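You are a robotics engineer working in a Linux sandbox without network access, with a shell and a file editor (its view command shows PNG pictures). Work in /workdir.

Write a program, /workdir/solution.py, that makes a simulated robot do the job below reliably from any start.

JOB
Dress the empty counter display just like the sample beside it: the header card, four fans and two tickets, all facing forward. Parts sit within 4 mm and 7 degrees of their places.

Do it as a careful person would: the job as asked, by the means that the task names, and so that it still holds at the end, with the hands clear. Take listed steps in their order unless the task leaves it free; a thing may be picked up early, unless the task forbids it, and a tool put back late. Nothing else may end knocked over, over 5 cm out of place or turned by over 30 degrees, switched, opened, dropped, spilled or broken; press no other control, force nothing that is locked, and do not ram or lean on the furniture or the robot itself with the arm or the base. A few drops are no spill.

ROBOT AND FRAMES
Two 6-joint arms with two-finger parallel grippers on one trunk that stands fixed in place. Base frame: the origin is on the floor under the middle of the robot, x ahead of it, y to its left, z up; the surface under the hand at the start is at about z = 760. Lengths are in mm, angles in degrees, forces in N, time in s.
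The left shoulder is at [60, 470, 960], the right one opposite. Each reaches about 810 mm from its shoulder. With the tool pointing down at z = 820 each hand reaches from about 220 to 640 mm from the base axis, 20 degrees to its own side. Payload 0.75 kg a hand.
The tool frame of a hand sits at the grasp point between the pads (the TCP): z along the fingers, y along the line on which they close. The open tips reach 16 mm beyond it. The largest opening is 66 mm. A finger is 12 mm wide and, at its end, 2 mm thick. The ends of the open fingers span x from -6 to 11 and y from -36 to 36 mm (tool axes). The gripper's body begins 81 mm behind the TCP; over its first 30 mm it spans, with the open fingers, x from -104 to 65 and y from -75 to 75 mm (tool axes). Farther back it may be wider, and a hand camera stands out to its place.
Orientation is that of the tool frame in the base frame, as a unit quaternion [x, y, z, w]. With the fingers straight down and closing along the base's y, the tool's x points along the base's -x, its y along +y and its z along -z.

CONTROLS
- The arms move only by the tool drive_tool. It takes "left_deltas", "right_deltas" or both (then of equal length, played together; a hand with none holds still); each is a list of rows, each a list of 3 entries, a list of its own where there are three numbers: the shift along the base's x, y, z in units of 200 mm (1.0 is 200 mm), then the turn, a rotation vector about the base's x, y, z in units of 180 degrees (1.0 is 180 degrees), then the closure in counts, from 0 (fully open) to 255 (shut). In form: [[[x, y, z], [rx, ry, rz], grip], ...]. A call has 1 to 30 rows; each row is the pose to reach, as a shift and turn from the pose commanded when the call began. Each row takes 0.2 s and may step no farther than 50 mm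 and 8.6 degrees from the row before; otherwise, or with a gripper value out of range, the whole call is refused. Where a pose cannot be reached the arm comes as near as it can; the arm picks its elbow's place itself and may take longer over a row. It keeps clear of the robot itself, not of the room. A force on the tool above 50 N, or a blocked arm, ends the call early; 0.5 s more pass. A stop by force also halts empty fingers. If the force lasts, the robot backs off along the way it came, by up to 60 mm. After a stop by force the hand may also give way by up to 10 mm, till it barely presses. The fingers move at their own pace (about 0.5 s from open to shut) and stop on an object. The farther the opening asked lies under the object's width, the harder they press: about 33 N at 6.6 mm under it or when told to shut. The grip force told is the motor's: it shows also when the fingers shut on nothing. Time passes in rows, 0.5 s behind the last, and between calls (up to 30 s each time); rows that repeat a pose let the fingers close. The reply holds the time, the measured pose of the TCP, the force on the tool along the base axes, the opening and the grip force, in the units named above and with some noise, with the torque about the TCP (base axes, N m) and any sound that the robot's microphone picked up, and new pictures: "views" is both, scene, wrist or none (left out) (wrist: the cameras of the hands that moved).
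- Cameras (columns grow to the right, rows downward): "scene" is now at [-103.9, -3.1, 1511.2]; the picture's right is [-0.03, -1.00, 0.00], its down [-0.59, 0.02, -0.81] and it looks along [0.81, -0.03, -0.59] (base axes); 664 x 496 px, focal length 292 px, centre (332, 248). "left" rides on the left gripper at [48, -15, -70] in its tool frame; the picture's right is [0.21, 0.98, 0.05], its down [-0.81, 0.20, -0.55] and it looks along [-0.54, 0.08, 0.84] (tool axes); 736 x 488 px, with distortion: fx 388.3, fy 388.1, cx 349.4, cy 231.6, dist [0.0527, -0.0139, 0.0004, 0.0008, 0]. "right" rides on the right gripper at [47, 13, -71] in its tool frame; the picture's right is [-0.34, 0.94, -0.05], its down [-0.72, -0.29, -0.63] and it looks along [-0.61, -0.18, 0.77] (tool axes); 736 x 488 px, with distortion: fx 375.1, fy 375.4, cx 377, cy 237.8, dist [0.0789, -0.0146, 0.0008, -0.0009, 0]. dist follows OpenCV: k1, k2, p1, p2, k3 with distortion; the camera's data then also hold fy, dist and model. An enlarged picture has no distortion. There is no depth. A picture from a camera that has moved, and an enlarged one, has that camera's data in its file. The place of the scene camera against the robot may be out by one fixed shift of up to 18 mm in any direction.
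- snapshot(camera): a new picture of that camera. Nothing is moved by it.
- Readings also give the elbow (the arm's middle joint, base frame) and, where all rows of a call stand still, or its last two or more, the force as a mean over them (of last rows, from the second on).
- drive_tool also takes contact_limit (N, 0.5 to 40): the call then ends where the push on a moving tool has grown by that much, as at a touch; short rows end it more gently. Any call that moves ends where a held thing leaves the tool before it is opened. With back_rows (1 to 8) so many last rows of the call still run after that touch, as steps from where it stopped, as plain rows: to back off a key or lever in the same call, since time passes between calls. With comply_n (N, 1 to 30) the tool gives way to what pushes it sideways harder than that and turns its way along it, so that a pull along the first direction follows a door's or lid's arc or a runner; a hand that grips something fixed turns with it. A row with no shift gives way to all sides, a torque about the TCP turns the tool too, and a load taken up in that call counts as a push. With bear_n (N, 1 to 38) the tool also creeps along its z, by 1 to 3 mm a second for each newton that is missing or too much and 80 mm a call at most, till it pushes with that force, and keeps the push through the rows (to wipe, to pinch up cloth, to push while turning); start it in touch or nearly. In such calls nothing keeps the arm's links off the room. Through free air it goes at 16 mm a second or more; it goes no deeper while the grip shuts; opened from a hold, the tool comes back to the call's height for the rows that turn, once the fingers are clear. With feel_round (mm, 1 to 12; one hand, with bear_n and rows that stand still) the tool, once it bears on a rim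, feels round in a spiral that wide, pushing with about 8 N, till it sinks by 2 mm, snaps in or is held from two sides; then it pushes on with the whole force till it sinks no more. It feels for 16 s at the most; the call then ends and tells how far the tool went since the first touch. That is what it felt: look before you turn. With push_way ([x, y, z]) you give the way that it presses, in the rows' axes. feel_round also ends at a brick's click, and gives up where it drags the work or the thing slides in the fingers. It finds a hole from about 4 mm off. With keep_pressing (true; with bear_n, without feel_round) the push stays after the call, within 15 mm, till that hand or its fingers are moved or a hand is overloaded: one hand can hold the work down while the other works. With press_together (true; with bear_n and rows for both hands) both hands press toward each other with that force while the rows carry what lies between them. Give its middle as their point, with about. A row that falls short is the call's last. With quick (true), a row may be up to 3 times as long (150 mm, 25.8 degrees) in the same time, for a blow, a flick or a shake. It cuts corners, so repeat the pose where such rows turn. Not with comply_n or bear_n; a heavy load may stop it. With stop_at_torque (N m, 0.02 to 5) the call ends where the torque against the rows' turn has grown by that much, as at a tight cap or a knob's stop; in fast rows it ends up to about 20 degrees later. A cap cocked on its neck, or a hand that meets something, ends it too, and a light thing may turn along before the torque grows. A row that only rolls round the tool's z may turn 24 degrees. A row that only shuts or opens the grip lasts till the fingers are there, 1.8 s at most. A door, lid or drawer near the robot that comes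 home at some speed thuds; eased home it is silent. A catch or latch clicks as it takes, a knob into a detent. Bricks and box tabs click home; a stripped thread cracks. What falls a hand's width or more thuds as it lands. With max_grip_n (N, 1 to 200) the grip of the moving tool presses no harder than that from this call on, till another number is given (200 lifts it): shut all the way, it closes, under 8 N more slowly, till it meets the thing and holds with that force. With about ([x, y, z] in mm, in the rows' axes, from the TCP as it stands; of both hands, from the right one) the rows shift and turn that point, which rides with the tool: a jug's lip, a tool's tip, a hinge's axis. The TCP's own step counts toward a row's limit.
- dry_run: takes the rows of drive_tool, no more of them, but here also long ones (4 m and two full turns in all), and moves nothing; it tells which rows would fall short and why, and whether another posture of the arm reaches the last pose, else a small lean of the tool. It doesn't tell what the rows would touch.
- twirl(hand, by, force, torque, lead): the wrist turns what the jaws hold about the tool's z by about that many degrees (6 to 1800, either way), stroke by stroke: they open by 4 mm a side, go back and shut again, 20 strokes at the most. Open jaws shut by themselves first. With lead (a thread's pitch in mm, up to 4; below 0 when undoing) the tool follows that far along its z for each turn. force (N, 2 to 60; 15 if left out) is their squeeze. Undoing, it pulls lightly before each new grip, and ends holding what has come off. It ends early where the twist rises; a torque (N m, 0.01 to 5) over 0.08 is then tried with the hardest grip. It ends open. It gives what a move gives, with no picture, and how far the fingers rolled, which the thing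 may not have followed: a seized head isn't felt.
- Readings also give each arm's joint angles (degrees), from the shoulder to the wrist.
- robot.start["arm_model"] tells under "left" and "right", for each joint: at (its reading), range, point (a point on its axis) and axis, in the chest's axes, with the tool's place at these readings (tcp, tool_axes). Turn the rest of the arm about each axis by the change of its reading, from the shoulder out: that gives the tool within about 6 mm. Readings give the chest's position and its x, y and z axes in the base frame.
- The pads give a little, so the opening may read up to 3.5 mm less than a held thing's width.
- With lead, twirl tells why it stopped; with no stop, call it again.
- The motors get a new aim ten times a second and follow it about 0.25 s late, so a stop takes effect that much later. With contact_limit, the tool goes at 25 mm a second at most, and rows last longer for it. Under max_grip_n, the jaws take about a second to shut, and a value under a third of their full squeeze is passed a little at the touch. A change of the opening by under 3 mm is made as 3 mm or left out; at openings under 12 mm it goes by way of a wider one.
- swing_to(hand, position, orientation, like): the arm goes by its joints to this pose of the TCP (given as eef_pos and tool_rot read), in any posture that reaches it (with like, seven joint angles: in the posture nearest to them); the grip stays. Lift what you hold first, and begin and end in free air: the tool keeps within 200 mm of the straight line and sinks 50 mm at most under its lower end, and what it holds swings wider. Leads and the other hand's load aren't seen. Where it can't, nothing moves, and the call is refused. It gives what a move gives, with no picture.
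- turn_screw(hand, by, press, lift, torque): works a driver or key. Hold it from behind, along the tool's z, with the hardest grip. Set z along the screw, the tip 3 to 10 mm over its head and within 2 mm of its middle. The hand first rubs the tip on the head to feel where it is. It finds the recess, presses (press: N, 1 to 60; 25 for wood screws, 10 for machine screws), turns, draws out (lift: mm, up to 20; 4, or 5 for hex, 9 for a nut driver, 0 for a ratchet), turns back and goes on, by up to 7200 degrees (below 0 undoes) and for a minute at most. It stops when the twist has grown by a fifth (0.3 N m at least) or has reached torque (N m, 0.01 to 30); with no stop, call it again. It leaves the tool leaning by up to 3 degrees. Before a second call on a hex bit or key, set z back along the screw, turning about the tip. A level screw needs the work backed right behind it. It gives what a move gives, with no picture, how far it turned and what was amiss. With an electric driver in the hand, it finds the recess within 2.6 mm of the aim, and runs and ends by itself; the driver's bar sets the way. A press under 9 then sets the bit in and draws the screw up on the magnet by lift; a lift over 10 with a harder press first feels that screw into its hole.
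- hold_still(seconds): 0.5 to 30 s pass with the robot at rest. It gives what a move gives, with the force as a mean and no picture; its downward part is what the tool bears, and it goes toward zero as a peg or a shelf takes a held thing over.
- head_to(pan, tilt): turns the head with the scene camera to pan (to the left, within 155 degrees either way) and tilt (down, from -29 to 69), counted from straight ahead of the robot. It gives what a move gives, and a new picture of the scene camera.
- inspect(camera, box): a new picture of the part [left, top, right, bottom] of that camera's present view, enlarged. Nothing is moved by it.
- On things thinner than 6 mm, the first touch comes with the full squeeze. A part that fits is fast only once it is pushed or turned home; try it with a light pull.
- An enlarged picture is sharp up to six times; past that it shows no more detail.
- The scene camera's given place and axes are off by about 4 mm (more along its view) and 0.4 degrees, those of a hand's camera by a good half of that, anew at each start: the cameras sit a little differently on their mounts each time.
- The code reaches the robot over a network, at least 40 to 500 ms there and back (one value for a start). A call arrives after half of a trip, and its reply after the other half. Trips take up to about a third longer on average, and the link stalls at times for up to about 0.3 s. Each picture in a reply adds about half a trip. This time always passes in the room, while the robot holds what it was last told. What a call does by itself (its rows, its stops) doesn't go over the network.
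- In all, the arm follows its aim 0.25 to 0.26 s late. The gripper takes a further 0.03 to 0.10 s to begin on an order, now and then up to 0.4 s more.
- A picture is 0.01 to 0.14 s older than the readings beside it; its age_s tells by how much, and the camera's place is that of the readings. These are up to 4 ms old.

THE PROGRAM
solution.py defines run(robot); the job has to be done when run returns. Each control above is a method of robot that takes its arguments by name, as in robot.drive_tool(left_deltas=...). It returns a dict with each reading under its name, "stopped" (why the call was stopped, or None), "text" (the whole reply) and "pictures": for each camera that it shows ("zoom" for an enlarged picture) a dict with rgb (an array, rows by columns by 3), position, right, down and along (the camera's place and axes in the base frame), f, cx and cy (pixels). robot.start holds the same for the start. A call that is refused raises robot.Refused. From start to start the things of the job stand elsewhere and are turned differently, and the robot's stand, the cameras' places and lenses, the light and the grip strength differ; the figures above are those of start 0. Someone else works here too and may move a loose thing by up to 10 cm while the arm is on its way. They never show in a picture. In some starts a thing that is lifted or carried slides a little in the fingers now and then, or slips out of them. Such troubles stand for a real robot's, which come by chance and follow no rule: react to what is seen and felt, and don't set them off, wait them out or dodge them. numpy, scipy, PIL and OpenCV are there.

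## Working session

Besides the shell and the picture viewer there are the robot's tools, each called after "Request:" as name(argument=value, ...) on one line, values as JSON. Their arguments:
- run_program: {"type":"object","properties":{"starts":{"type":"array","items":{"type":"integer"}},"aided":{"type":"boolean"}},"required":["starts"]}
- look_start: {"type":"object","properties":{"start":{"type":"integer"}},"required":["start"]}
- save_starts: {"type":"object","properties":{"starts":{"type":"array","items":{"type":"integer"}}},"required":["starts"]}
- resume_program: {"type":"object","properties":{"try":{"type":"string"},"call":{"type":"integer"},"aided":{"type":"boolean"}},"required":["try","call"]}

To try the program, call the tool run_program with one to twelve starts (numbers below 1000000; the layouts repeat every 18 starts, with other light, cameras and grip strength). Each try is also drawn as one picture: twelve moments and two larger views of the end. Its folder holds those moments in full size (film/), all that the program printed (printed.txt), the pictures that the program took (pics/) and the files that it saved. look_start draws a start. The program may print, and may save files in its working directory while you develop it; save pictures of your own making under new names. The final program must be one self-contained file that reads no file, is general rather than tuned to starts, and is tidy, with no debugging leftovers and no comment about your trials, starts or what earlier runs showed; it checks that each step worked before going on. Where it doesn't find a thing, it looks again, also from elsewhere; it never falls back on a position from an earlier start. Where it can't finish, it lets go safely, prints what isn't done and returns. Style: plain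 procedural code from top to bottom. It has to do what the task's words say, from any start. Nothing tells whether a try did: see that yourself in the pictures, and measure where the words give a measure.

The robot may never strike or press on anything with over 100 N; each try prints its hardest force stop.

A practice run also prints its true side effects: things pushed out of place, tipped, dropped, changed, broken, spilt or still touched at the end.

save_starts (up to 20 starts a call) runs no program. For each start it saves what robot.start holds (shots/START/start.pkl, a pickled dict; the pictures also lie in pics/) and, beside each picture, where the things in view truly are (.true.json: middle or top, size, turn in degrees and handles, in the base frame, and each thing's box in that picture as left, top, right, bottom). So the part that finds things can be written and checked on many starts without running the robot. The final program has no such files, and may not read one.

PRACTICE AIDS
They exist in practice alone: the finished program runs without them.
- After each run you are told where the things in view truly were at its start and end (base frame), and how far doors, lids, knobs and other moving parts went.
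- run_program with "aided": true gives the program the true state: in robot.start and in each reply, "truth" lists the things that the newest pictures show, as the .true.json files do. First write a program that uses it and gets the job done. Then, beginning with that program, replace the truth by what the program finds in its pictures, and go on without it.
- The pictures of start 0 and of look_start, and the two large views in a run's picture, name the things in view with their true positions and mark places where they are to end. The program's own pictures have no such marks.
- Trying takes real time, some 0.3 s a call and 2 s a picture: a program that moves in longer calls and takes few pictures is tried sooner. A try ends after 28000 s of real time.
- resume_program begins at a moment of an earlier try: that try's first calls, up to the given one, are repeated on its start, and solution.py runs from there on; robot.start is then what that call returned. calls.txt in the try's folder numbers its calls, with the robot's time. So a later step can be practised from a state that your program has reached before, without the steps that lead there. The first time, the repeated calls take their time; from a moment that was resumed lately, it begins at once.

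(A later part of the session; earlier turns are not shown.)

```bash
cd /workdir && cat src/h_plan.py
```

```text
# ---------------------------------------------------------------- choosing grips

SPARE_OPENING = {'card': 30.0, 'fan': 18.0, 'ticket': 16.0, 'plinth': 8.0, 'rest': 14.0}
RELEASE = {'card': 11.0, 'fan': 10.0, 'ticket': 12.0, 'plinth': 5.0, 'rest': 10.0}
SKEWS = {'card': (0,), 'fan': (0, 12, -12, 24, -24), 'ticket': (0, 2, 3.5, 5)}
BASE_SHIFTS = [(0, 0)] + [(-d * np.cos(a), d * np.sin(a)) for d, n in ((22, 3), (43, 7)) for a in np.linspace(-1.5, 1.5, n)]
BASE_TURNS = (0, 6, -6, 12, -12, 18, -18, 24, -24)
HANDOVER_COST = 2.5
STAND_OFF, LIFT = 55.0, 45.0


def grips(name):
    """The ways to hold a thing: tool frames in the thing's frame, the widths gripped and what each costs."""
    if ('grips', kind(name)) in W:
        return W['grips', kind(name)]
    ways = []
    for degrees in range(-90, 91, 15 if name == 'card' else 10):
        sin, cos = np.sin(np.radians(degrees)), np.cos(np.radians(degrees))
        if kind(name) == 'fan' and abs(degrees) <= 50:
            for k, z in itertools.product((1, -1), (60, 80, 100)):
                ways.append(((4 * k, 0, z), (k * cos, 0, sin), 1, 24, abs(z - 90) / 40))
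                ways.append(((0, k, z), (0, k * cos, sin), 0, 39.8, abs(z - 90) / 40))
        elif kind(name) == 'ticket' and abs(degrees) <= 60:
            ways += [((x, 0, 32), (sin, 0, -cos), 1, 2, abs(x) / 30) for x in (-12, 0, 12) if x * degrees <= 0]
        elif name == 'card':
            places = [(x, 213) for x in (-98, -50, 0, 50, 98) if abs(degrees) <= 45 and x * degrees <= 0]
            places += [(-98 * np.sign(degrees), z) for z in (100, 140, 180, 212) if abs(degrees) >= 45]
            ways += [((x, 0, z), (sin, 0, -cos), 1, 4, abs(x) / 100) for x, z in places]
        elif name == 'plinth' and 30 <= degrees <= 80:
            ways += [(SEATS[fan][:3, 3] + [0, -2, 22], (0, cos, -sin), 0, 51.5, abs(SEATS[fan][0, 3]) / 100) for fan in FANS]
        elif name == 'rest' and abs(degrees) <= 50:
            ways += [((x, -38.3, 19), (sin, 0, -cos), 1, 13.4, abs(x) / 80) for x in (-80, 0, 80)]
    found = []
    for (point, along, axis, width, cost), flip in itertools.product(ways, (1, -1)):
        closing = flip * np.eye(3)[axis]
        G = pose(np.column_stack([np.cross(closing, along), closing, along]), np.array(point) * W['size']) @ shift(*-PINCH)
        if name == 'rest':
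            G = shift(*G[:3, 3]) @ turn('x', 3) @ shift(*-G[:3, 3]) @ G
        if name in BASES or gap_to_thing(carried(G, gripper_balls(width * W['size'] + 9)), name, np.eye(4)) > 2.5:
            found.append((G, width * W['size'], cost))
    W['grips', kind(name)] = [np.array(column) for column in zip(*found)]
    return W['grips', kind(name)]


def shortfall(value, enough, least, weight):
    """A cost that is 0 where a value is enough, and grows without end toward the least that will do."""
    lack = np.clip((enough - value) / (enough - least), 0, 0.999)
    return np.where(value < least, np.inf, 0.5 * weight * lack ** 2 / np.sqrt(1 - lack))


def strain(hand, T, widths, spare, lift, frames):
    """For each tool frame, the cost of working there, from tight joints and narrow gaps.

    The open hand comes and goes along its own axis; the shut one moves straight up or down by lift.
    """
    q = inverse(hand, np.stack([T, T @ shift(0, 0, -STAND_OFF), shift(0, 0, lift) @ T], 1))
    costs = shortfall(joint_room(q).min(1), 20, 0, 3) + shortfall(np.degrees(q[..., 2].min(1)), 85, 36, 5)
    for width in np.unique(widths):
        rows = np.isfinite(costs) & (widths == width)
        if rows.any():
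            gaps = np.minimum(gap_to_room(arm_balls(hand, q[rows, :2], gripper_balls(width + spare)), frames).min(1),
                              gap_to_room(arm_balls(hand, q[rows, 2], gripper_balls(width)), frames))
            costs[rows] += shortfall(gaps, 14, 0, 3.5)
    return costs


def without(frames, name):
    return {key: T for key, T in frames.items() if key != name}


def skewed(name, G, degrees):
    """A grip that is out of true.  The shutting pads roll a fan round, and lean a ticket away from the card."""
    if name in FANS:
        return G @ shift(*PINCH) @ turn('x', degrees) @ shift(*-PINCH)
    return shift(0, 0, 6) @ turn('x', degrees) @ shift(0, 0, -6) @ G


def pick_costs(name, hand, frames):
    """For each skew of the tool and each grip, the cost of taking a part where it is."""
    G, widths, _ = grips(name)
    return np.array([strain(hand, frames[name] @ skewed(name, G, skew), widths, SPARE_OPENING[kind(name)], LIFT, without(frames, name))
                     + (skew / (12 if name in FANS else 4)) ** 2 for skew in SKEWS[kind(name)]])


def put_costs(name, hand, frames, G, widths):
    """For each grip, the cost of seating a part with it."""
    return strain(hand, seat(name, frames['plinth']) @ G, widths, RELEASE[kind(name)], SEAT_DEPTH[kind(name)] + 14, without(frames, name))


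def pair_costs(name, G, width):
    """The cost of each grip as the one that takes a part over from a hand that holds it with G."""
    others, widths, _ = grips(name)
    giver, gaps = carried(G, gripper_balls(width + 6)).astype(np.float32), np.zeros(len(others))
    for w in np.unique(widths):
        gaps[widths == w] = gap_between(carried(others[widths == w], gripper_balls(w + 6)).astype(np.float32), giver)
    return HANDOVER_COST + shortfall(gaps, 16, 4, 3) + np.maximum(others[:, :3, 2] @ G[:3, 2], 0)


def costs_to_go(name, frames, handovers):
    """For each hand and grip, the least cost of getting a part so held into its seat."""
    G, widths, costs = grips(name)
    if ('pairs', kind(name)) not in W:
        W['pairs', kind(name)] = np.array([pair_costs(name, *grip) for grip in zip(G, widths)])
    best = {hand: costs + put_costs(name, hand, frames, G, widths) for hand in HANDS}
    for _ in range(handovers):
        best = {hand: np.minimum(best[hand], costs + (W['pairs', kind(name)] + best[OTHER[hand]]).min(1)) for hand in HANDS}
    return best


def whim(name, shape):
    """Chance costs that grow with each failed try on a part, so that the next try goes another way."""
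    failures = W['failures'][name]
    return np.random.default_rng(failures).random(shape) * 2 * min(failures, 3)


def best_pick(name, frames):
    """The cheapest way to begin on a part, as (cost, hand, grip number, skew)."""
    to_go, options = costs_to_go(name, frames, 2), []
    for hand in HANDS:
        costs = pick_costs(name, hand, frames) + to_go[hand]
        costs += whim(name, costs.shape)
        k, i = np.unravel_index(costs.argmin(), costs.shape)
        options.append((costs[k, i], hand, i, SKEWS[kind(name)][k]))
    return min(options)


def best_order(names):
    """The cheapest order in which to seat the named parts.

    A card that stands outside its groove goes first, lest it topple; then the tickets, unless something is in their way.
    """
    frames = W['frames']

    @functools.cache
    def best(left):
        now = {name: seat(name) if name in names and name not in left else T for name, T in frames.items()}
        costs = {name: best_pick(name, now)[0] for name in left.intersection(TICKETS)}
        if min(costs.values(), default=np.inf) > 15:
            costs.update({name: best_pick(name, now)[0] for name in left.difference(TICKETS)})
        return min([(min(cost, 100 + len(left)) + later, (name,) + order) for name, cost in costs.items()
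                    for later, order in [best(left - {name})]], default=(0.0, ()))

    if 'card' in set(names) & set(riders('rest')) and abs((inv(frames['rest']) @ frames['card'])[1, 3] - 40 * W['size']) > 9:
        return ('card',) + best(frozenset(names) - {'card'})[1]
    return best(frozenset(names))[1]


def riders(base):
    """The parts that stand on the plinth or on the rest."""
    x0, x1, y0, y1, _, _ = np.array(BLOCKS[base][0]) * W['size']
    places = {name: inv(W['frames'][base]) @ T for name, T in standing().items() if name in SEATS}
    return [name for name, T in places.items() if x0 < T[0, 3] < x1 and y0 < T[1, 3] < y1 and T[2, 2] > 0.8]


def with_base_at(base, T):
    """The frames of all things after the plinth or the rest has moved, with what stands on it."""
    change = T @ inv(W['frames'][base])
    return {**W['frames'], **{name: change @ W['frames'][name] for name in [base] + riders(base)}}


def access_costs(base, names, frames):
    """For each named part, a quick measure of how hard it is to take from the rest, or to seat on the plinth."""
    if base == 'rest':
        costs = [[pick_costs(name, hand, frames).min() for hand in HANDS] for name in names]
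    else:
        bare = {name: T for name, T in frames.items() if name not in SEATS}
        full = {**bare, **{name: seat(name, frames['plinth']) for name in SEATS}}
        costs = [[put_costs(name, hand, full if name in FANS else bare, *grips(name)[:2]).min() for hand in HANDS] for name in names]
    return np.array([min(*pair, 40) for pair in costs])


def better_place(base, names):
    """If parts are hard to get at on a base: (base, hand, grip number, frame) for drawing it a little way round."""
    frames = W['frames']
    now = access_costs(base, names, frames)
    log('access', base, now)  #D
    if not (now > 6).any():
        return None
    G, widths, grip_costs = grips(base)
    x0, x1, y0, y1, _, top = BLOCKS[base][0]
    rim = np.array([(x, y, top, 1) for x in np.linspace(x0, x1, 15) for y in np.linspace(y0, y1, 5)]) * W['size']

    def holding(hand, frames):
        return strain(hand, frames[base] @ G, widths, RELEASE[base], 0, without(frames, base))

    begin = {hand: grip_costs + holding(hand, frames) for hand in HANDS}
    best = (now.sum() - 1, None)
    for (x, y), angle in itertools.product(BASE_SHIFTS, BASE_TURNS):
        T = shift(x, y, 0) @ W['home'][base] @ turn('z', angle)
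        balls, then = carried(T, rim), with_base_at(base, T)
        if sum(apart(T, frames[base])) < 10 or gap_to_room(balls, {name: then[name] for name in ('sample', *BASES) if name != base}) < 5:
            continue
        cost, hand, i = min((costs.min(), hand, costs.argmin()) for hand in HANDS for costs in [begin[hand] + holding(hand, then)])
        cost = cost / 4 + sum(max(25 - gap_to_thing(balls, fan, then[fan]), 0) / 20 for fan in FANS if fan in then and fan not in riders(base))
        if cost < best[0]:
            best = min(best, (cost + access_costs(base, names, then).sum(), (base, hand, i, T)), key=lambda b: b[0])
    return best[1]


def over_the_edge(points, border):
    """By how much points lie nearer to the bench's front edge than a border (mm)."""
    return np.maximum(BENCH_EDGE + border - apply(inv(W['frames']['sample']), points)[..., 1], 0)


def scattered(count, low, high):
    """Frames of any orientation, between two corners whose heights count from the bench."""
    frames = np.tile(np.eye(4), (count, 1, 1))
    frames[:, :3, :3] = Rotation.random(count, 0).as_matrix()
    frames[:, :3, 3] = np.random.default_rng(0).uniform(low, high, (count, 3)) + [0, 0, W['level']]
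    return frames


def meeting(name, giver, G):
    """A frame of the held part above the bench at which the other hand can take it with grip G, or None."""
    taker, held = OTHER[giver], inv(W['in hand'][giver])
    frames = scattered(20000, [250, -70, 140], [540, 70, 360]) @ shift(*-(held[:3, 3] + G[:3, 3]) / 2)
    to_camera = (inv(frames) @ camera_frame(W['wide view'])[:, 3])[:, :3]
    to_camera /= norm(to_camera, axis=1)[:, None]
    centres = frames[:, :3] @ np.r_[middle(name), 1]
    costs = 3 * to_camera[:, 2] ** 2 if name in FANS else 4 * (1 + to_camera[:, 1]) ** 2
    costs += 0.0 if kind(name) == 'ticket' else 0.7 * (1 - frames[:, 2, 2])
    costs += over_the_edge(centres, 110) / 80 + (centres[:, 2] - W['level']) / 400
    q = {hand: inverse(hand, np.stack([frames @ grip, frames @ grip @ shift(0, 0, -STAND_OFF - 15)], 1))
         for hand, grip in ((giver, held), (taker, G))}
    for hand in HANDS:
        costs += shortfall(joint_room(q[hand]).min(1), 30, 7, 3) + shortfall(np.degrees(q[hand][:, 0, 2]), 85, 48, 3)
    costs += 0.25 * norm(q[giver][:, 0] - joints(giver), axis=1)
    for i in np.argsort(costs)[:300]:
        if np.isfinite(costs[i]) and all(gap_to_room(arm_balls(hand, q[hand][i], hand_balls(hand)), standing()).min() > 45
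                                         for hand in HANDS):
            log('meeting', costs[i].round(1), centres[i].round(), over_the_edge(centres[i], 110).round())  #D
            return frames[i]
    return None
```

```bash
cd /workdir && cat src/i_hands.py
```

```text
# ---------------------------------------------------------------- taking, passing and seating parts

DIP = {'card': 1.5, 'fan': 0.0, 'ticket': 6.0}
SWAY = {'card': 3.0, 'fan': 1.5, 'ticket': 1.5}


def search_reach(view):
    """How many pixels from its expected place a thing may show in a hand view."""
    return 20 + 60 * view['slack']


def look(hand, names):
    """Measure things against a hand with its camera; the first of them has to be where it is thought to be."""
    view = hand_view(hand)
    keep('look', (view, names))  #D
    align(view, names, search_reach(view), (-2, 0, 2), (-8, 0, 8))
    seen = adjust([view], dict.fromkeys(names, 1.5))
    W['slack'][hand] = SLACK_AFTER_LOOK
    share = share_seen(seen, names[0])
    if not share or max(share, seen[0, names[0]]['confirmed'].mean() / 2) < (0.25 if view['slack'] == SLACK_AFTER_LOOK else 0.35):
        W['trim'][hand] = view['expected trim']
        raise Setback(f'the {names[0]} is not where it was')


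def track(hand, own, views):
    """Roughly bring a held part onto its images: pivot and slide it in the fingers, and shift the hand."""
    name, reach = W['held'][hand], 4 + 24 * own['slack']
    offsets = np.array(list(itertools.product(np.linspace(-reach, reach, 25), repeat=3)))
    slides = np.array([(x, 0, z) for x, z in itertools.product(np.linspace(-15, 15, 21), repeat=2)])
    lines = [(view, thinned(line, 160)) for view in [own, *views] for line in outlines(view, [name]).values()]
    trials = []
    for pivot in np.arange(-24, 25, 2):
        H = shift(*PINCH) @ turn('y', pivot) @ shift(*-PINCH) @ W['in hand'][hand]
        scores = -8 * (norm(offsets, axis=1) / reach) ** 2 - abs(pivot) ** 0.5
        for view, line in lines:
            camera, count = inv(camera_frame(view)), len(line['points'])
            T = camera @ tool(hand) @ H @ scaled(W['size'])
            if view is own:
                fits = 0.6 * count * fit_shifted(view, T, line, slides @ (camera @ tool(hand))[:3, :3].T, 5) - 1.5 * norm(slides, axis=1) ** 0.7
                scores, H = scores + fits.max(), shift(*slides[fits.argmax()]) @ H
            else:
                centre = apply(T, line['points']).mean(0)
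                fits = fit_map(view, T, line, min(1.2 * reach * view['f'] / max(centre[2], 1), 75), 3)
                moves = pixels(view, centre + offsets @ camera[:3, :3].T) - pixels(view, centre)
                scores += count * map_coordinates(fits, moves.T[::-1] / 3 + len(fits) // 2, order=1)
        trials.append((scores.max(), offsets[scores.argmax()], H))
    before = W['in hand'][hand]  #D
    _, offset, W['in hand'][hand] = max(trials, key=lambda trial: trial[0])
    log('  track', offset, round(_), untwist(shift(*-PINCH) @ W['in hand'][hand] @ inv(before) @ shift(*PINCH))[[0, 2, 4]])  #D
    W['trim'][hand] = own['trim'] = own['trim'] + inverse(hand, shift(*offset) @ tool(hand)) - joints(hand)
    W['frames'][name] = tool(hand) @ W['in hand'][hand]


def still_holds(hand):
    return W['held'][hand] and W['reading'][hand + '_grip_width'] > 0.3 * W['width held'][hand]


def check_hold(hand):
    """Make sure that a hand still holds its part, and measure how the part sits in it."""
    name = W['held'][hand]
    before = W['in hand'][hand]  #D
    views = [hand_view(hand), scene_view(corners(name, W['frames'][name]))]
    keep('hold', (hand, views))  #D
    track(hand, views[0], views[1:])
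    seen = adjust(views, {name: 3}, ((16, 12, 9, 6), (6, 4, 3), (3, 2, 2)))
    log('hold', hand, name, W['reading'][hand + '_grip_width'], untwist(shift(*-PINCH) @ W['in hand'][hand] @ inv(before) @ shift(*PINCH)))  #D
    if max(share_seen(seen, 0), share_seen(seen, 1)) < 0.3 or not still_holds(hand):
        raise Setback(f'the {name} has slipped')


def squared(H):
    """A part's frame in the tool, as the shutting pads square and centre it."""
    normal = max(np.concatenate([H[:3, :3].T, -H[:3, :3].T]), key=lambda axis: axis[1])
    H = shift(*PINCH) @ twist(np.r_[0, 0, 0, np.degrees(np.cross(normal, [0, 1, 0]))]) @ shift(*-PINCH) @ H
    H[1, 3] = 0
    return H


def gripped_at(name):
    """The frame in which the pads will have a thing: a thin part in a groove is set midway between its walls."""
    T = W['frames'][name]
    if name in FANS or name not in standing() or T[2, 2] < 0.9:
        return T
    return T @ shift(0, 0, 8) @ turn('x', np.clip(-np.degrees(T[2, 1]), -2, 2)) @ shift(0, 0, -8)


def grasp(hand, names, G, width):
    """Bring a hand to grip G on the first of the named things, looking at them on the way, and shut it."""
    name = names[0]

    def poised(aside, back):
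        return gripped_at(name) @ shift(0, -aside, 0) @ G @ shift(0, 0, -back)

    # A flat part with nothing to show behind it is looked at from aside, not along its edge.
    asides = (55, 40, 25) if name == 'card' else (40, 25) if name in TICKETS and name not in standing() else ()
    aside = next((aside for aside in asides if joint_room(inverse(hand, poised(aside, STAND_OFF))) > 0), 0)
    near = (0.7 * aside, STAND_OFF) if name == 'card' else (0, STAND_OFF - 15)
    set_opening(hand, width + SPARE_OPENING[kind(name)])
    approach(hand, poised(aside, STAND_OFF))
    for _ in range(3):
        look(hand, names)
        log('before', untwist(inv(poised(*near)) @ tool(hand)))  #D
        if apart(tool(hand), poised(*near))[0] < 4:
            break
        settle(hand, poised(*near), 2.5)
    settle(hand, poised(0, near[1]), 4)
    W['release'][hand], goal = width + RELEASE[kind(name)], poised(0, 0)
    settle(hand, goal)
    log('at', untwist(inv(goal) @ tool(hand)))  #D
    opening = set_opening(hand, 0)
    log('shut', opening, round(width, 1))  #D
    if not max(0.3 * width, width - 5) < opening < width + 5:
        raise Setback(f'the {hand} hand missed the {name}')


def hold(hand, name, width):
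    W['held'][hand], W['width held'][hand] = name, width
    W['in hand'][hand] = squared(inv(tool(hand)) @ W['frames'][name])


def take(hand, name, G, width):
    grasp(hand, [name] + [base for base in BASES if name in riders(base)], G, width)
    hold(hand, name, width)
    glide(hand, shift(0, 0, LIFT) @ tool(hand), 8, free=False)
    check_hold(hand)


def let_go(hand):
    """Open the fingers a little and draw them straight back."""
    W['held'][hand] = None
    set_opening(hand, max(W['release'][hand], W['reading'][hand + '_grip_width'] + 4 * (W['grip'][hand] == 255)))
    W['release'][hand] = None
    glide(hand, tool(hand) @ shift(0, 0, -STAND_OFF), 10)


def hand_over(giver, G, width, place):
    name, taker = W['held'][giver], OTHER[giver]
    travel(giver, inverse(giver, place @ inv(W['in hand'][giver])))
    check_hold(giver)
    grasp(taker, [name], G, width)
    hold(taker, name, width)
    let_go(giver)
    park(giver)
    check_hold(taker)


def draw(base, hand, i, T):
    """Slide the plinth or the rest to a frame, holding it by a pair of its walls."""
    G, widths, _ = grips(base)
    grasp(hand, [base], G[i], widths[i])
    grip, lead = inv(W['frames'][base]) @ tool(hand), W['lead'][hand]
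    for _ in range(2):
        glide(hand, T @ grip, 4)
    log('drawn', untwist(inv(T @ grip) @ tool(hand)))  #D
    W['lead'][hand], W['frames'] = lead, with_base_at(base, T)
    drive(hand, [W['q'][hand] + lead + sag(hand, W['q'][hand])])
    let_go(hand)


def off_seat(name):
    """How far a part's foot is from its seat (mm), and how it is turned against it (degrees)."""
    return untwist(inv(seat(name)) @ W['frames'][name])


def sight_lines(marks, eyes):
    """Points along the lines from each eye to each mark, as balls of no size."""
    points = marks[:, None] + np.linspace(0.03, 0.8, 24)[:, None] * (eyes[:, None, None] - marks[:, None])
    return np.concatenate([points, np.zeros(points.shape[:-1] + (1,))], -1)


def viewpoint(hand, poses):
    """Joint angles at which the free arm's camera sees a seat from the side, while a hand goes through the tool frames."""
    name, watcher, random = W['held'][hand], OTHER[hand], np.random.default_rng(W['failures'].total())
    half, depth, place = BLOCKS[kind(name)][0][1], SEAT_DEPTH[kind(name)], seat(name)
    marks = apply(place @ scaled(W['size']), [(x, -14 if name in FANS else 0, depth + z) for x in (-half, 0, half) for z in (3, 15, 30)])
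    busy = arm_balls(hand, inverse(hand, np.array(poses)), gripper_balls(W['reading'][hand + '_grip_width']))
    bearing, slope, distance, roll = random.uniform([-2.1, 0.3, 200 + half / 2, -180], [2.1, 1.8, 400, 180], (900, 4)).T
    ways = np.array([unit(way) for way in zip(np.sin(bearing), np.cos(bearing), -slope)])
    q = inverse(watcher, np.array([aimed_at(watcher, marks.mean(0), *aim) for aim in zip(ways @ place[:3, :3].T, distance, roll)]))
    costs = (shortfall(joint_room(q), 20, 6, 0.5) + distance / 150 + np.abs(roll) / 200 + 0.2 * norm(q - PARK[watcher], axis=1)
             + (6 if name == 'card' else 2) * np.abs(np.abs(ways[:, 1]) - 0.25) + (ways[:, 1] < 0))
    from_head = sight_lines(marks[1::3], camera_frame(W['wide view'])[None, :3, 3]).reshape(-1, 4)
    rows = np.argsort(costs)[:300]
    balls = arm_balls(watcher, q[rows], gripper_balls(WIDE_OPEN))
    rays = sight_lines(marks, (forward(watcher, q[rows]) @ W['on tool'][watcher])[:, :3, 3])
    hidden = (gap_to_room(rays, standing()) < 0) | np.array([gap_between(ray, busy[-1]) < 3 for ray in rays])
    busy = np.concatenate([*busy, whole_arm(hand)])
    gaps = np.minimum(gap_to_room(balls, {**W['frames'], name: place}), [gap_between(b, busy) for b in balls])
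    costs[rows] += 5 * hidden.mean(1) + shortfall(gaps, 60, 25, 1) + (gap_between(balls, from_head) < 20)
    log('viewpoint', costs.min().round(1), ways[costs.argmin()], distance[costs.argmin()].round(), roll[costs.argmin()].round())  #D
    return q[costs.argmin()] if np.isfinite(costs.min()) else PARK[watcher]


def watch(hand):
    """Measure a held part against the plinth with all three cameras; an outside one has to confirm both."""
    name, known = W['held'][hand], {key: dict(W[key]) for key in ('frames', 'in hand', 'trim')}
    before = W['in hand'][hand]  #D
    own, other, scene = hand_view(hand), hand_view(OTHER[hand]), scene_view(corners(name, W['frames'][name]), 50)
    keep('watch', (hand, own, other, scene))  #D
    align(other, ['plinth'], search_reach(other))
    track(hand, own, [other, scene])
    seen = adjust([own, other, scene], {'plinth': 1, name: 2}, ((10, 8, 6, 4), (4, 3), (3, 2, 2)))
    log('watch', off_seat(name), untwist(shift(*-PINCH) @ W['in hand'][hand] @ inv(before) @ shift(*PINCH)))  #D
    if not still_holds(hand) or all(min(share_seen(seen, i, 'plinth'), share_seen(seen, i, name)) < 0.33 for i in (1, 2)):
        W.update(known)
        raise Setback(f'the {name} is not seen over its seat')
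    W['slack'] = dict.fromkeys(HANDS, SLACK_AFTER_LOOK)


def put(hand):
    """Line a held part up over its seat, feel it in with one corner first, lower it and let go."""
    name = W['held'][hand]
    half, depth, dip = BLOCKS[kind(name)][0][1] * W['size'], SEAT_DEPTH[kind(name)] * W['size'], DIP[kind(name)]

    def at(end, x, y, z, tilt):
        """The tool frame that has the part's corner at one end so far outward of, behind and above its place at the rim."""
        return (seat(name) @ shift(end * (half + x), y, depth + z) @ turn('y', end * tilt) @ shift(-end * half, 0, 0)
                @ inv(W['in hand'][hand]))

    inset = 2.5 if dip else 0.0
    ends = inverse(hand, np.array([at(end, 0, 0, 0, dip) for end in (1, -1)]))
    end = (1, -1)[np.minimum(joint_room(ends), 1.5 * gap_to_room(arm_balls(hand, ends, gripper_balls(4)), standing())).argmax()]
    if name == 'card':  # the corner nearer to the wrist gives way into the slot, the other one out of it
        end = 1 if apply(inv(W['in hand'][hand]), [0, 0, -WRIST_TO_TCP])[0] > 0 else -1
    approach(hand, at(end, -inset, 0, 14, dip))
    set_opening(OTHER[hand], WIDE_OPEN)
    travel(OTHER[hand], viewpoint(hand, [tool(hand), at(end, 0, 0, -depth, 0) @ shift(0, 0, -STAND_OFF), at(end, 0, 0, 6, 0)]))
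    for attempt in range(6):
        watch(hand)
        settle(hand, at(end, -inset, 0, 12, dip), 3)
        glide(hand, at(end, -inset, 0, 6, dip))
        watch(hand)
        settle(hand, at(end, -inset, 0, 4, dip), 1.2, 2)
        log('  line', off_seat(name))  #D
        rows = np.arange(1, 29)
        sway = np.interp(rows, [5, 12, 17, 22], [0, 1, 1, 0]) * np.sin(rows * np.pi / 3) * SWAY[kind(name)] * (1 + 0.3 * attempt)
        follow_frames(hand, [at(end, *step) for step in zip(np.interp(rows, [15, 20, 24, 28], [-inset, 0.7 * inset, 0.7 * inset, 0]), sway,
                                                            np.interp(rows, [0, 4, 15, 20, 28], [4, 0, -4, -7, -12]),
                                                            np.interp(rows, [19, 27], [dip, 0]))], free=False)
        log('  in', off_seat(name))  #D
        with suppress(Setback):  # where the part no longer shows, the joints' readings tell
            watch(hand)
        if corners(name, inv(seat(name)) @ W['frames'][name])[:8:2, 2].max() < depth - 5:
            glide(hand, at(end, 0, 0, -depth, 0), 5, free=False)
            log('  down', off_seat(name))  #D
            let_go(hand)
            W['frames'][name] = seat(name)
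            return
        glide(hand, shift(0, 0, 15) @ tool(hand), 8, free=False)
    raise Setback(f'the {name} does not go into its seat')


def lay_down(hand):
    """Put a held part on a free spot of the bench, as low as the hand can bring it."""
    name, balls = W['held'][hand], hand_balls(hand)
    frames = scattered(20000, [250, -450, 0], [600, 550, 0]) @ shift(*-middle(name)) @ inv(W['in hand'][hand])
    frames[:, 2, 3] = W['level'] + 3 - (frames[:, 2, :3] @ balls[:, :3].T - balls[:, 3]).min(1)
    centres = (frames @ W['in hand'][hand])[:, :3] @ np.r_[middle(name), 1]
    costs = centres[:, 2] / 10 + over_the_edge(centres, 40 + norm(middle(name))) / 15
    rows = np.argsort(costs)[:1500]
    q = inverse(hand, np.stack([frames[rows], shift(0, 0, LIFT) @ frames[rows], frames[rows] @ shift(0, 0, -STAND_OFF)], 1))
    gaps = np.min([gap_to_thing(carried(frames[rows], balls), *thing) for thing in standing().items()], axis=0)
    costs = (costs[rows] + shortfall(joint_room(q).min(1), 20, 2, 3) + shortfall(gaps, 50, 10, 4)
             + shortfall(gap_to_room(arm_balls(hand, q[:, 0], balls), standing()), 2, 1, 1))
    if not np.isfinite(costs.min()):
        raise Setback(f'there is no free spot for the {name}')
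    T = frames[rows[costs.argmin()]]
    approach(hand, shift(0, 0, LIFT) @ T)
    glide(hand, T, 6, free=False)
    let_go(hand)


def pick_up(name):
    G, widths, _ = grips(name)
    cost, hand, i, skew = best_pick(name, W['frames'])
    log('PICK', name, round(cost, 1), hand, describe(name, G[i]), skew)  #D
    if not np.isfinite(cost):
        raise Setback(f'there is no way to move the {name}')
    take(hand, name, skewed(name, G[i], skew), widths[i])
    return hand


def carry_to_seat(hand):
    """Pass a held part on till a hand holds it suitably, and seat it."""
    name = W['held'][hand]
    G, widths, _ = grips(name)
    for passes in range(4):
        grip, width = inv(W['in hand'][hand]), W['width held'][hand]
        costs = pair_costs(name, grip, width) + costs_to_go(name, standing(), 1)[OTHER[hand]] + whim(name, len(G))
        if put_costs(name, hand, standing(), grip[None], np.array([width]))[0] < costs.min() + 2 * passes:
            return put(hand)
        places = ((i, meeting(name, hand, G[i])) for i in np.argsort(costs)[:12] if np.isfinite(costs[i]))
        i, place = next((pair for pair in places if pair[1] is not None), (None, None))
        if place is None:
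            break
        log('PASS', name, round(costs[i], 1), describe(name, grip), describe(name, G[i]))  #D
        hand_over(hand, G[i], widths[i], place)
        hand = OTHER[hand]
    raise Setback(f'no hand gets a fit hold on the {name}')
```

```bash
cd /workdir && cat src/j_stock.py src/k_run.py src/e_motion.py
```

```text
# ---------------------------------------------------------------- keeping track of the things


def seated(name):
    off = off_seat(name)
    return norm(off[:3]) < 3.5 and norm(off[3:]) < 6


def remeasure(name):
    """Measure a thing anew near its known place, with what stands on it.  Returns those that are not there."""
    group, old = [name] + (riders(name) if name in BASES else []), dict(W['frames'])
    view = scene_view(np.concatenate([corners(thing, old[thing]) for thing in group]), 30)
    centre = shift(*apply(old[name], middle(name)))
    try:
        find_near(name, view, [centre @ turn('z', a) @ inv(centre) @ old[name] for a in range(-12, 13, 2)], 20)
    except Setback:
        return group
    for thing in group[1:]:
        W['frames'][thing] = W['frames'][name] @ inv(old[name]) @ old[thing]
    seen = adjust([view], dict.fromkeys(group, 3))
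    return [thing for thing in group if share_seen(seen, thing) < 0.4]


def find_in_seat(name):
    """Look for a part that has stuck high or askew in its seat."""
    half, depth = BLOCKS[kind(name)][0][1], SEAT_DEPTH[kind(name)]
    steepest = np.degrees(np.arctan(depth / (2 * half))) + 1
    frames = [seat(name) @ shift(0, 0, z) @ turn('y', a) for z in np.linspace(0, 1.3 * depth, 7) for a in np.linspace(-steepest, steepest, 15)]
    find_near(name, scene_view(corners(name, seat(name)), 50), [T @ shift(x, 0, 0) for T in frames for x in (-6, 0, 6)], 3)


def ways_to_find(name):
    """The searches that may turn up a thing that is not where it was, likeliest first."""
    if name == 'plinth':
        return [lambda: find(name, bench_views())]
    if name == 'rest':
        return [lambda: (find('card', bench_views(), CARD_STANCES), find_rest_under_card()), lambda: find(name, bench_views())]
    ways = [lambda: find_in_seat(name)] if name in riders('plinth') else []
    if name in FANS:
        return ways + [lambda: find(name, bench_views(), FAN_STANCES[:1]), lambda: find(name, bench_views(), FAN_STANCES[1:])]
    if name in TICKETS:
        return ways + [lambda: find_on_rest(name, scene_view(corners('rest', W['frames']['rest']), 45))]
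    return ways + [lambda: find(name, bench_views(), CARD_STANCES)]


def find_again(name):
    """Search for a thing, with the head turned in several ways.  A part that cannot be found is struck off."""
    old = dict(W['frames'])
    for angles in HEAD_ANGLES:
        turn_head(*angles)
        for search in [lambda: None] + ways_to_find(name):
            try:
                search()
                if name in BASES:
                    found, W['frames'] = W['frames'][name], old
                    W['frames'] = with_base_at(name, found)
                if name not in remeasure(name):
                    W['home'][name] = W['frames'][name] @ inv(old[name]) @ W['home'][name]
                    return turn_head(*HEAD_ANGLES[0])
            except Setback:
                pass
            W['frames'] = dict(old)
    turn_head(*HEAD_ANGLES[0])
    if name == 'plinth':
        raise Setback('the plinth is not to be seen')
    if name in SEATS:
        print(f'The {name} is not to be seen.')
        del W['frames'][name]


def take_stock():
    """With both hands out of the way, check where everything is."""
    park_both()
    loose = [name for name in standing() if name in SEATS and not any(name in riders(base) for base in BASES)]
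    for name in [*BASES, *loose]:
        missing = remeasure(name)
        if missing:  #D
            log('MISSING', missing)  #D
        if name in missing:
            find_again(name)
            missing = remeasure(name) if name in BASES else []
        for part in missing:
            find_again(part)
    log('STOCK', {n[0] + n[-1]: (norm(off_seat(n)[:3]).round(1), norm(off_seat(n)[3:]).round(1)) for n in riders('plinth')})  #D
    W['frames'].update({name: seat(name) for name in riders('plinth') if seated(name)})
    keep('stock', None); truth_log()  #D


# ---------------------------------------------------------------- the job

MOST_STEPS, MOST_FAILURES, MOST_DRAWS = 40, 7, 3


def get_to_know_the_bench():
    for angles in HEAD_ANGLES * 2:
        turn_head(*angles)
        W['frames'] = {}
        try:
            views = survey()
        except Setback as setback:
            print(f'Looking again: {setback}.')
            continue
        calibrate(views)
        W['home'] = dict(W['frames'])
        return
    raise Setback('the things of the job were not all found')


def sort_out_the_hands():
    """After a setback: a hand that holds no part opens and backs off, and a part that is held low is lifted clear."""
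    for hand in sorted(HANDS, key=lambda hand: bool(still_holds(hand))):
        name = W['held'][hand]
        try:
            if not still_holds(hand):
                W['held'][hand] = None
                if W['release'][hand]:
                    let_go(hand)
            elif corners(name, W['frames'][name])[:, 2].min() < W['level'] + 55:
                glide(hand, shift(0, 0, LIFT) @ tool(hand), 8, free=False)
        except Setback as setback:
            print(f'Backing off: {setback}.')


def parts_left():
    return [name for name in SEATS if name not in standing() or not seated(name)]


def make_room(name, todo):
    """Draw the plinth or the rest a little nearer where the parts call for it.  Tells whether it did."""
    on_rest = riders('rest')
    next_up = [part for part in on_rest if (part == 'card') == (name == 'card')] or on_rest
    for base, parts in (('plinth', todo), ('rest', next_up)):
        shove = better_place(base, parts) if W['draws'][base] < MOST_DRAWS else None
        if shove:
            W['draws'][base] += 1
            log('DRAG', shove[:2], untwist(inv(W['frames'][base]) @ shove[3]))  #D
            draw(*shove)
            return True
    return False


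def dress_the_display():
    """Seat part after part; after each step all is checked by sight, and what did not work is done again."""
    tried = []
    for _ in range(MOST_STEPS):
        try:
            take_stock()
            W['failures'].update(name for name in tried if name in parts_left())
            todo, tried = [name for name in parts_left() if name in W['frames'] and W['failures'][name] < MOST_FAILURES], []
            if not todo:
                return
            hand = next((hand for hand in HANDS if W['held'][hand]), None)
            name = W['held'].get(hand) or best_order(todo)[0]
            if name not in todo:
                lay_down(hand)
            elif hand or not make_room(name, todo):
                tried = [name]
                carry_to_seat(hand or pick_up(name))
        except (Setback, W['robot'].Refused) as setback:
            print(f'Setback: {setback}.')
            log('SETBACK', setback)  #D
            keep('setback', None)  #D
            sort_out_the_hands()


def leave_the_bench():
    sort_out_the_hands()
    for hand in HANDS:
        if W['held'][hand]:
            lay_down(hand)
    if 'sample' in W['frames']:
        park_both()


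def run(robot):
    wake(robot)
    for steps in ([clear_the_view, get_to_know_the_bench, dress_the_display], [leave_the_bench]):
        try:
            for step in steps:
                step()
        except (Setback, robot.Refused) as setback:
            print(f'Stopped: {setback}.')
    left = parts_left()
    print('Not done: ' + ', '.join(left) + '.' if left else 'The display is dressed.')


# ---------------------------------------------------------------- moving the arms

PARK = {hand: np.radians([SIDE[hand] * 30, -45, 110, 0, 100, 0]) for hand in HANDS}
PLAY = np.radians([0.08, 1.18, 0.3, 0.1, 0.17, 0.08])
SAG = np.radians([0, 1.02, 0.82, 4.3, 1.1, 0]) / 1000
SLACK_AFTER_TRAVEL, SLACK_AFTER_LOOK = 0.6, 0.15
WIDE_OPEN = 66.0


def joints(hand):
    """The arm's true joint angles: its readings with the calibration and the latest correction by sight."""
    return W['q'][hand] + W['offset'][hand] + W['trim'][hand]


def tool(hand):
    return forward(hand, joints(hand))


def tool_as_read(hand):
    return pose(Rotation.from_quat(W['reading'][hand + '_tool_rot']).as_matrix(), W['reading'][hand + '_eef_pos'])


def note(reply):
    W['reading'] = reply
    for hand in HANDS:
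        W['q'][hand] = inverse(hand, tool_as_read(hand))
        if W['held'][hand]:
            W['frames'][W['held'][hand]] = tool(hand) @ W['in hand'][hand]


def drive(hand, aims):
    """Send the motors' aim through a list of joint angles, in one row or more for each."""
    steps, fell_short = [W['aim'][hand]], False
    for aim in aims:
        way = forward(hand, np.linspace(steps[-1], aim, 9))
        distance, angle = 8 * np.max([apart(A, B) for A, B in zip(way, way[1:])], axis=0)
        count = int(max(distance / 35, angle / 7.5, np.degrees(np.abs(aim - steps[-1]).max()) / 9)) + 1
        steps += list(np.linspace(steps[-1], aim, count + 1)[1:])
    while len(steps) > 1:
        start, *frames = forward(hand, steps[:31])
        rows = [[((T - start)[:3, 3] / 200).tolist(), (untwist(T @ inv(start))[3:] / 180).tolist(), W['grip'][hand]] for T in frames]
        reply = W['robot'].drive_tool(**{hand + '_deltas': rows})
        note(reply)
        short = re.search(r'out of reach.*?row (\d+)', reply['text'])
        if reply['stopped'] or short:  #D
            log('STOP', reply['stopped'], [l for l in reply['text'].split('\n') if 'out of reach' in l])  #D
        steps = steps[int(short[1]) if short else len(rows):]
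        W['aim'][hand] = W['q'][hand] if reply['stopped'] else steps[0]
        if reply['stopped'] or (short and fell_short):
            raise Setback(reply['stopped'] or f'the {hand} arm fell short')
        fell_short = bool(short)


def sag(hand, q):
    """How far the aim has to lead each joint to bear the arm's weight."""
    elbow, wrist, T = arm_frames(hand, q + 1e-3 * np.eye(7, 6))
    height = elbow[:, 2] + wrist[:, 2] + T[:, 2, 3] / 2
    return SAG * (height[:6] - height[6]) / 1e-3


def follow(hand, path, free=True):
    """Move through true joint angles.

    A joint only moves once its aim leads it by enough to beat friction and weight.  In free air, that lead is
    corrected by where the joint comes to rest.
    """
    wanted, aims = np.array([joints(hand), *path]) - W['offset'][hand] - W['trim'][hand], []
    for before, after in zip(wanted, wanted[1:]):
        lead = W['lead'][hand] + np.where(after > before, PLAY, -PLAY)
        if not aims:
            aims.append(before + lead + sag(hand, before))
        aims.append(after + lead + sag(hand, after))
    drive(hand, aims + aims[-1:])
    trace(hand, wanted)  #D
    missed = np.clip(wanted[-1] - W['q'][hand], -0.02, 0.02) * free
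    W['lead'][hand] = np.clip(W['lead'][hand] + [0.6, 0.85, 0.6, 0.5, 0.5, 0.5] * missed, -0.035, 0.035)


def follow_frames(hand, frames, free=True):
    """Move the tool through frames that lie close together."""
    path = inverse(hand, np.array(frames))
    if joint_room(path).min() < -4 or np.abs(np.diff([joints(hand), *path], axis=0)).max() > 0.6:
        raise Setback(f'the {hand} arm cannot reach that far')
    follow(hand, path, free)


def glide(hand, T, pace=15.0, free=True):
    """Move the tool along a straight line, by at most pace mm a row."""
    start = tool(hand)
    distance, angle = apart(start, T)
    shares = np.linspace(0, 1, int(max(distance / pace, angle / 4)) + 2)[1:]
    follow_frames(hand, [between(start, T, t) for t in shares], free)


def settle(hand, T, within=1.5, tries=3):
    """Move the tool to a frame, and correct till it is there, with the foot of what it holds."""
    foot = W['in hand'][hand] if W['held'][hand] else np.eye(4)
    for _ in range(tries):
        distance, angle = apart(tool(hand) @ foot, T @ foot)
        if distance < within and angle < within / 2:
            break
        glide(hand, T)
    if apart(tool(hand), T)[0] > 7:
        raise Setback(f'the {hand} hand is held up')


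def standing():
    """The frames of the things that no hand holds."""
    return {name: T for name, T in W['frames'].items() if name not in W['held'].values()}


def whole_arm(hand):
    return arm_balls(hand, joints(hand), hand_balls(hand))


def gap_around(hand, q):
    """The least gap between an arm at joint angles q, with what it holds, and all else."""
    balls = arm_balls(hand, q, hand_balls(hand))
    return np.minimum(gap_to_room(balls, standing()), gap_between(balls, whole_arm(OTHER[hand])))


def route(hand, goal, margin, care):
    """Joint angles through which the arm gets to a goal, or None.

    It keeps a margin from all else, except near both ends; with less care than 1 it makes do with less.
    """
    start = joints(hand)
    ends = np.array([start, goal])
    end_gaps, end_tools = gap_around(hand, ends), forward(hand, ends)

    def clear(q):
        away = norm(forward(hand, q)[:, None, :3, 3] - end_tools[:, :3, 3], axis=2)
        return gap_around(hand, q) >= np.minimum((end_gaps - 7 + care * (4 + 0.15 * away)).min(1), care * margin + 4)

    random = np.random.default_rng(int(100 * care))
    nodes = [inverse(hand, shift(*-aside * unit(T[:2, 3] - SHOULDER[hand][:2]), up) @ T @ shift(0, 0, -back)) for T in end_tools
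             for up, back, aside in itertools.product((0, 60, 130, 220), (0, 50, 120), (0, 50)) if up or back or aside]
    nodes += [PARK[hand]] + [start + t * (goal - start) + np.radians(random.normal([0, -20, 0, 0, 0, 0], [20, 20, 20, 30, 20, 30]))
                             for t in random.random(90)]
    nodes = np.array(nodes)
    nodes = np.concatenate([ends, nodes[(joint_room(nodes) > 0) & clear(nodes)]])
    lengths = norm((nodes[:, None] - nodes) * [1, 1, 1, 0.6, 0.6, 0.5], axis=2) + 0.3
    checked = np.zeros(lengths.shape, bool)
    for _ in range(500):
        after = dijkstra(lengths, indices=1, return_predecessors=True)[1]
        if after[0] < 0:
            break
        chain = [0]
        while chain[-1] != 1:
            chain.append(after[chain[-1]])
        for i, j in zip(chain, chain[1:]):
            if not checked[i, j] and not clear(np.linspace(nodes[i], nodes[j], int(lengths[i, j] * 30))).all():
                lengths[i, j] = lengths[j, i] = 0
                break
            checked[i, j] = True
        else:
            return nodes[chain[1:]]
    return None


def travel(hand, goal, margin=22.0):
    """Move through free air to true joint angles."""
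    for care in (1, 0.5, 0.2):
        path = route(hand, goal, margin, care)
        if path is not None:
            break
        log('no route', hand, care)  #D
    else:
        raise Setback(f'the {hand} arm finds no free way')
    for q in path[:-1]:
        follow(hand, [q])
    W['trim'][hand], W['slack'][hand] = np.zeros(6), SLACK_AFTER_TRAVEL
    follow(hand, path[-1:])


def roomy_place(hand, T):
    """A tool frame near T, and joined to it by a straight way, that leaves room for the arm's errors."""
    offsets = np.array([np.zeros(3)] + [d * unit(v) for d in (15, 35, 60) for v in itertools.product((-1, 0, 1), repeat=3) if any(v)])
    q = inverse(hand, np.array([[shift(*offset * t) @ T for t in (0.25, 0.5, 0.75, 1)] for offset in offsets]))
    gaps = np.array([gap_around(hand, way) for way in q])
    usable = (joint_room(q).min(1) >= min(joint_room(q[0, 0]), 2)) & (gaps.min(1) > min(gaps[0, 0], 10) - 2)
    return shift(*offsets[np.where(usable, np.minimum(gaps[:, -1], 24) - 0.1 * norm(offsets, axis=1), -np.inf).argmax()]) @ T


def approach(hand, T):
    travel(hand, inverse(hand, roomy_place(hand, T)))


def restate_aim(hand):
    """Tell a parked arm its aim outright, since rows only ever give changes of it."""
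    T = forward(hand, W['aim'][hand])
    note(W['robot'].swing_to(hand=hand, position=T[:3, 3].tolist(), orientation=Rotation.from_matrix(T[:3, :3]).as_quat().tolist(),
                             like=list(W['reading'][hand + '_joint angles'])))


def park(hand):
    if np.abs(joints(hand) - PARK[hand]).max() > np.radians(12):
        travel(hand, PARK[hand])
        restate_aim(hand)


def park_both():
    for hand in sorted(HANDS, key=lambda hand: -gap_to_room(whole_arm(hand), standing())):
        park(hand)


def set_opening(hand, opening):
    """Open or shut the fingers; returns the opening reached."""
    W['grip'][hand] = int(round(255 * (1 - min(opening, WIDE_OPEN) / WIDE_OPEN)))
    drive(hand, [W['aim'][hand]] * 2)
    return W['reading'][hand + '_grip_width']


def clear_the_view():
    """Lift both hands and draw them back, before anything is known of the bench."""
    for hand in HANDS:
        T = tool(hand)
        T[2, 3] = max(T[2, 3], 1100)
        while joint_room(inverse(hand, T)) < 0 and norm((T[:3, 3] - SHOULDER[hand])[:2]) > 200:
            T[:2, 3] += 5 * unit((SHOULDER[hand] - T[:3, 3])[:2])
        follow(hand, [inverse(hand, T)])
        follow(hand, [PARK[hand]])
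        restate_aim(hand)
```

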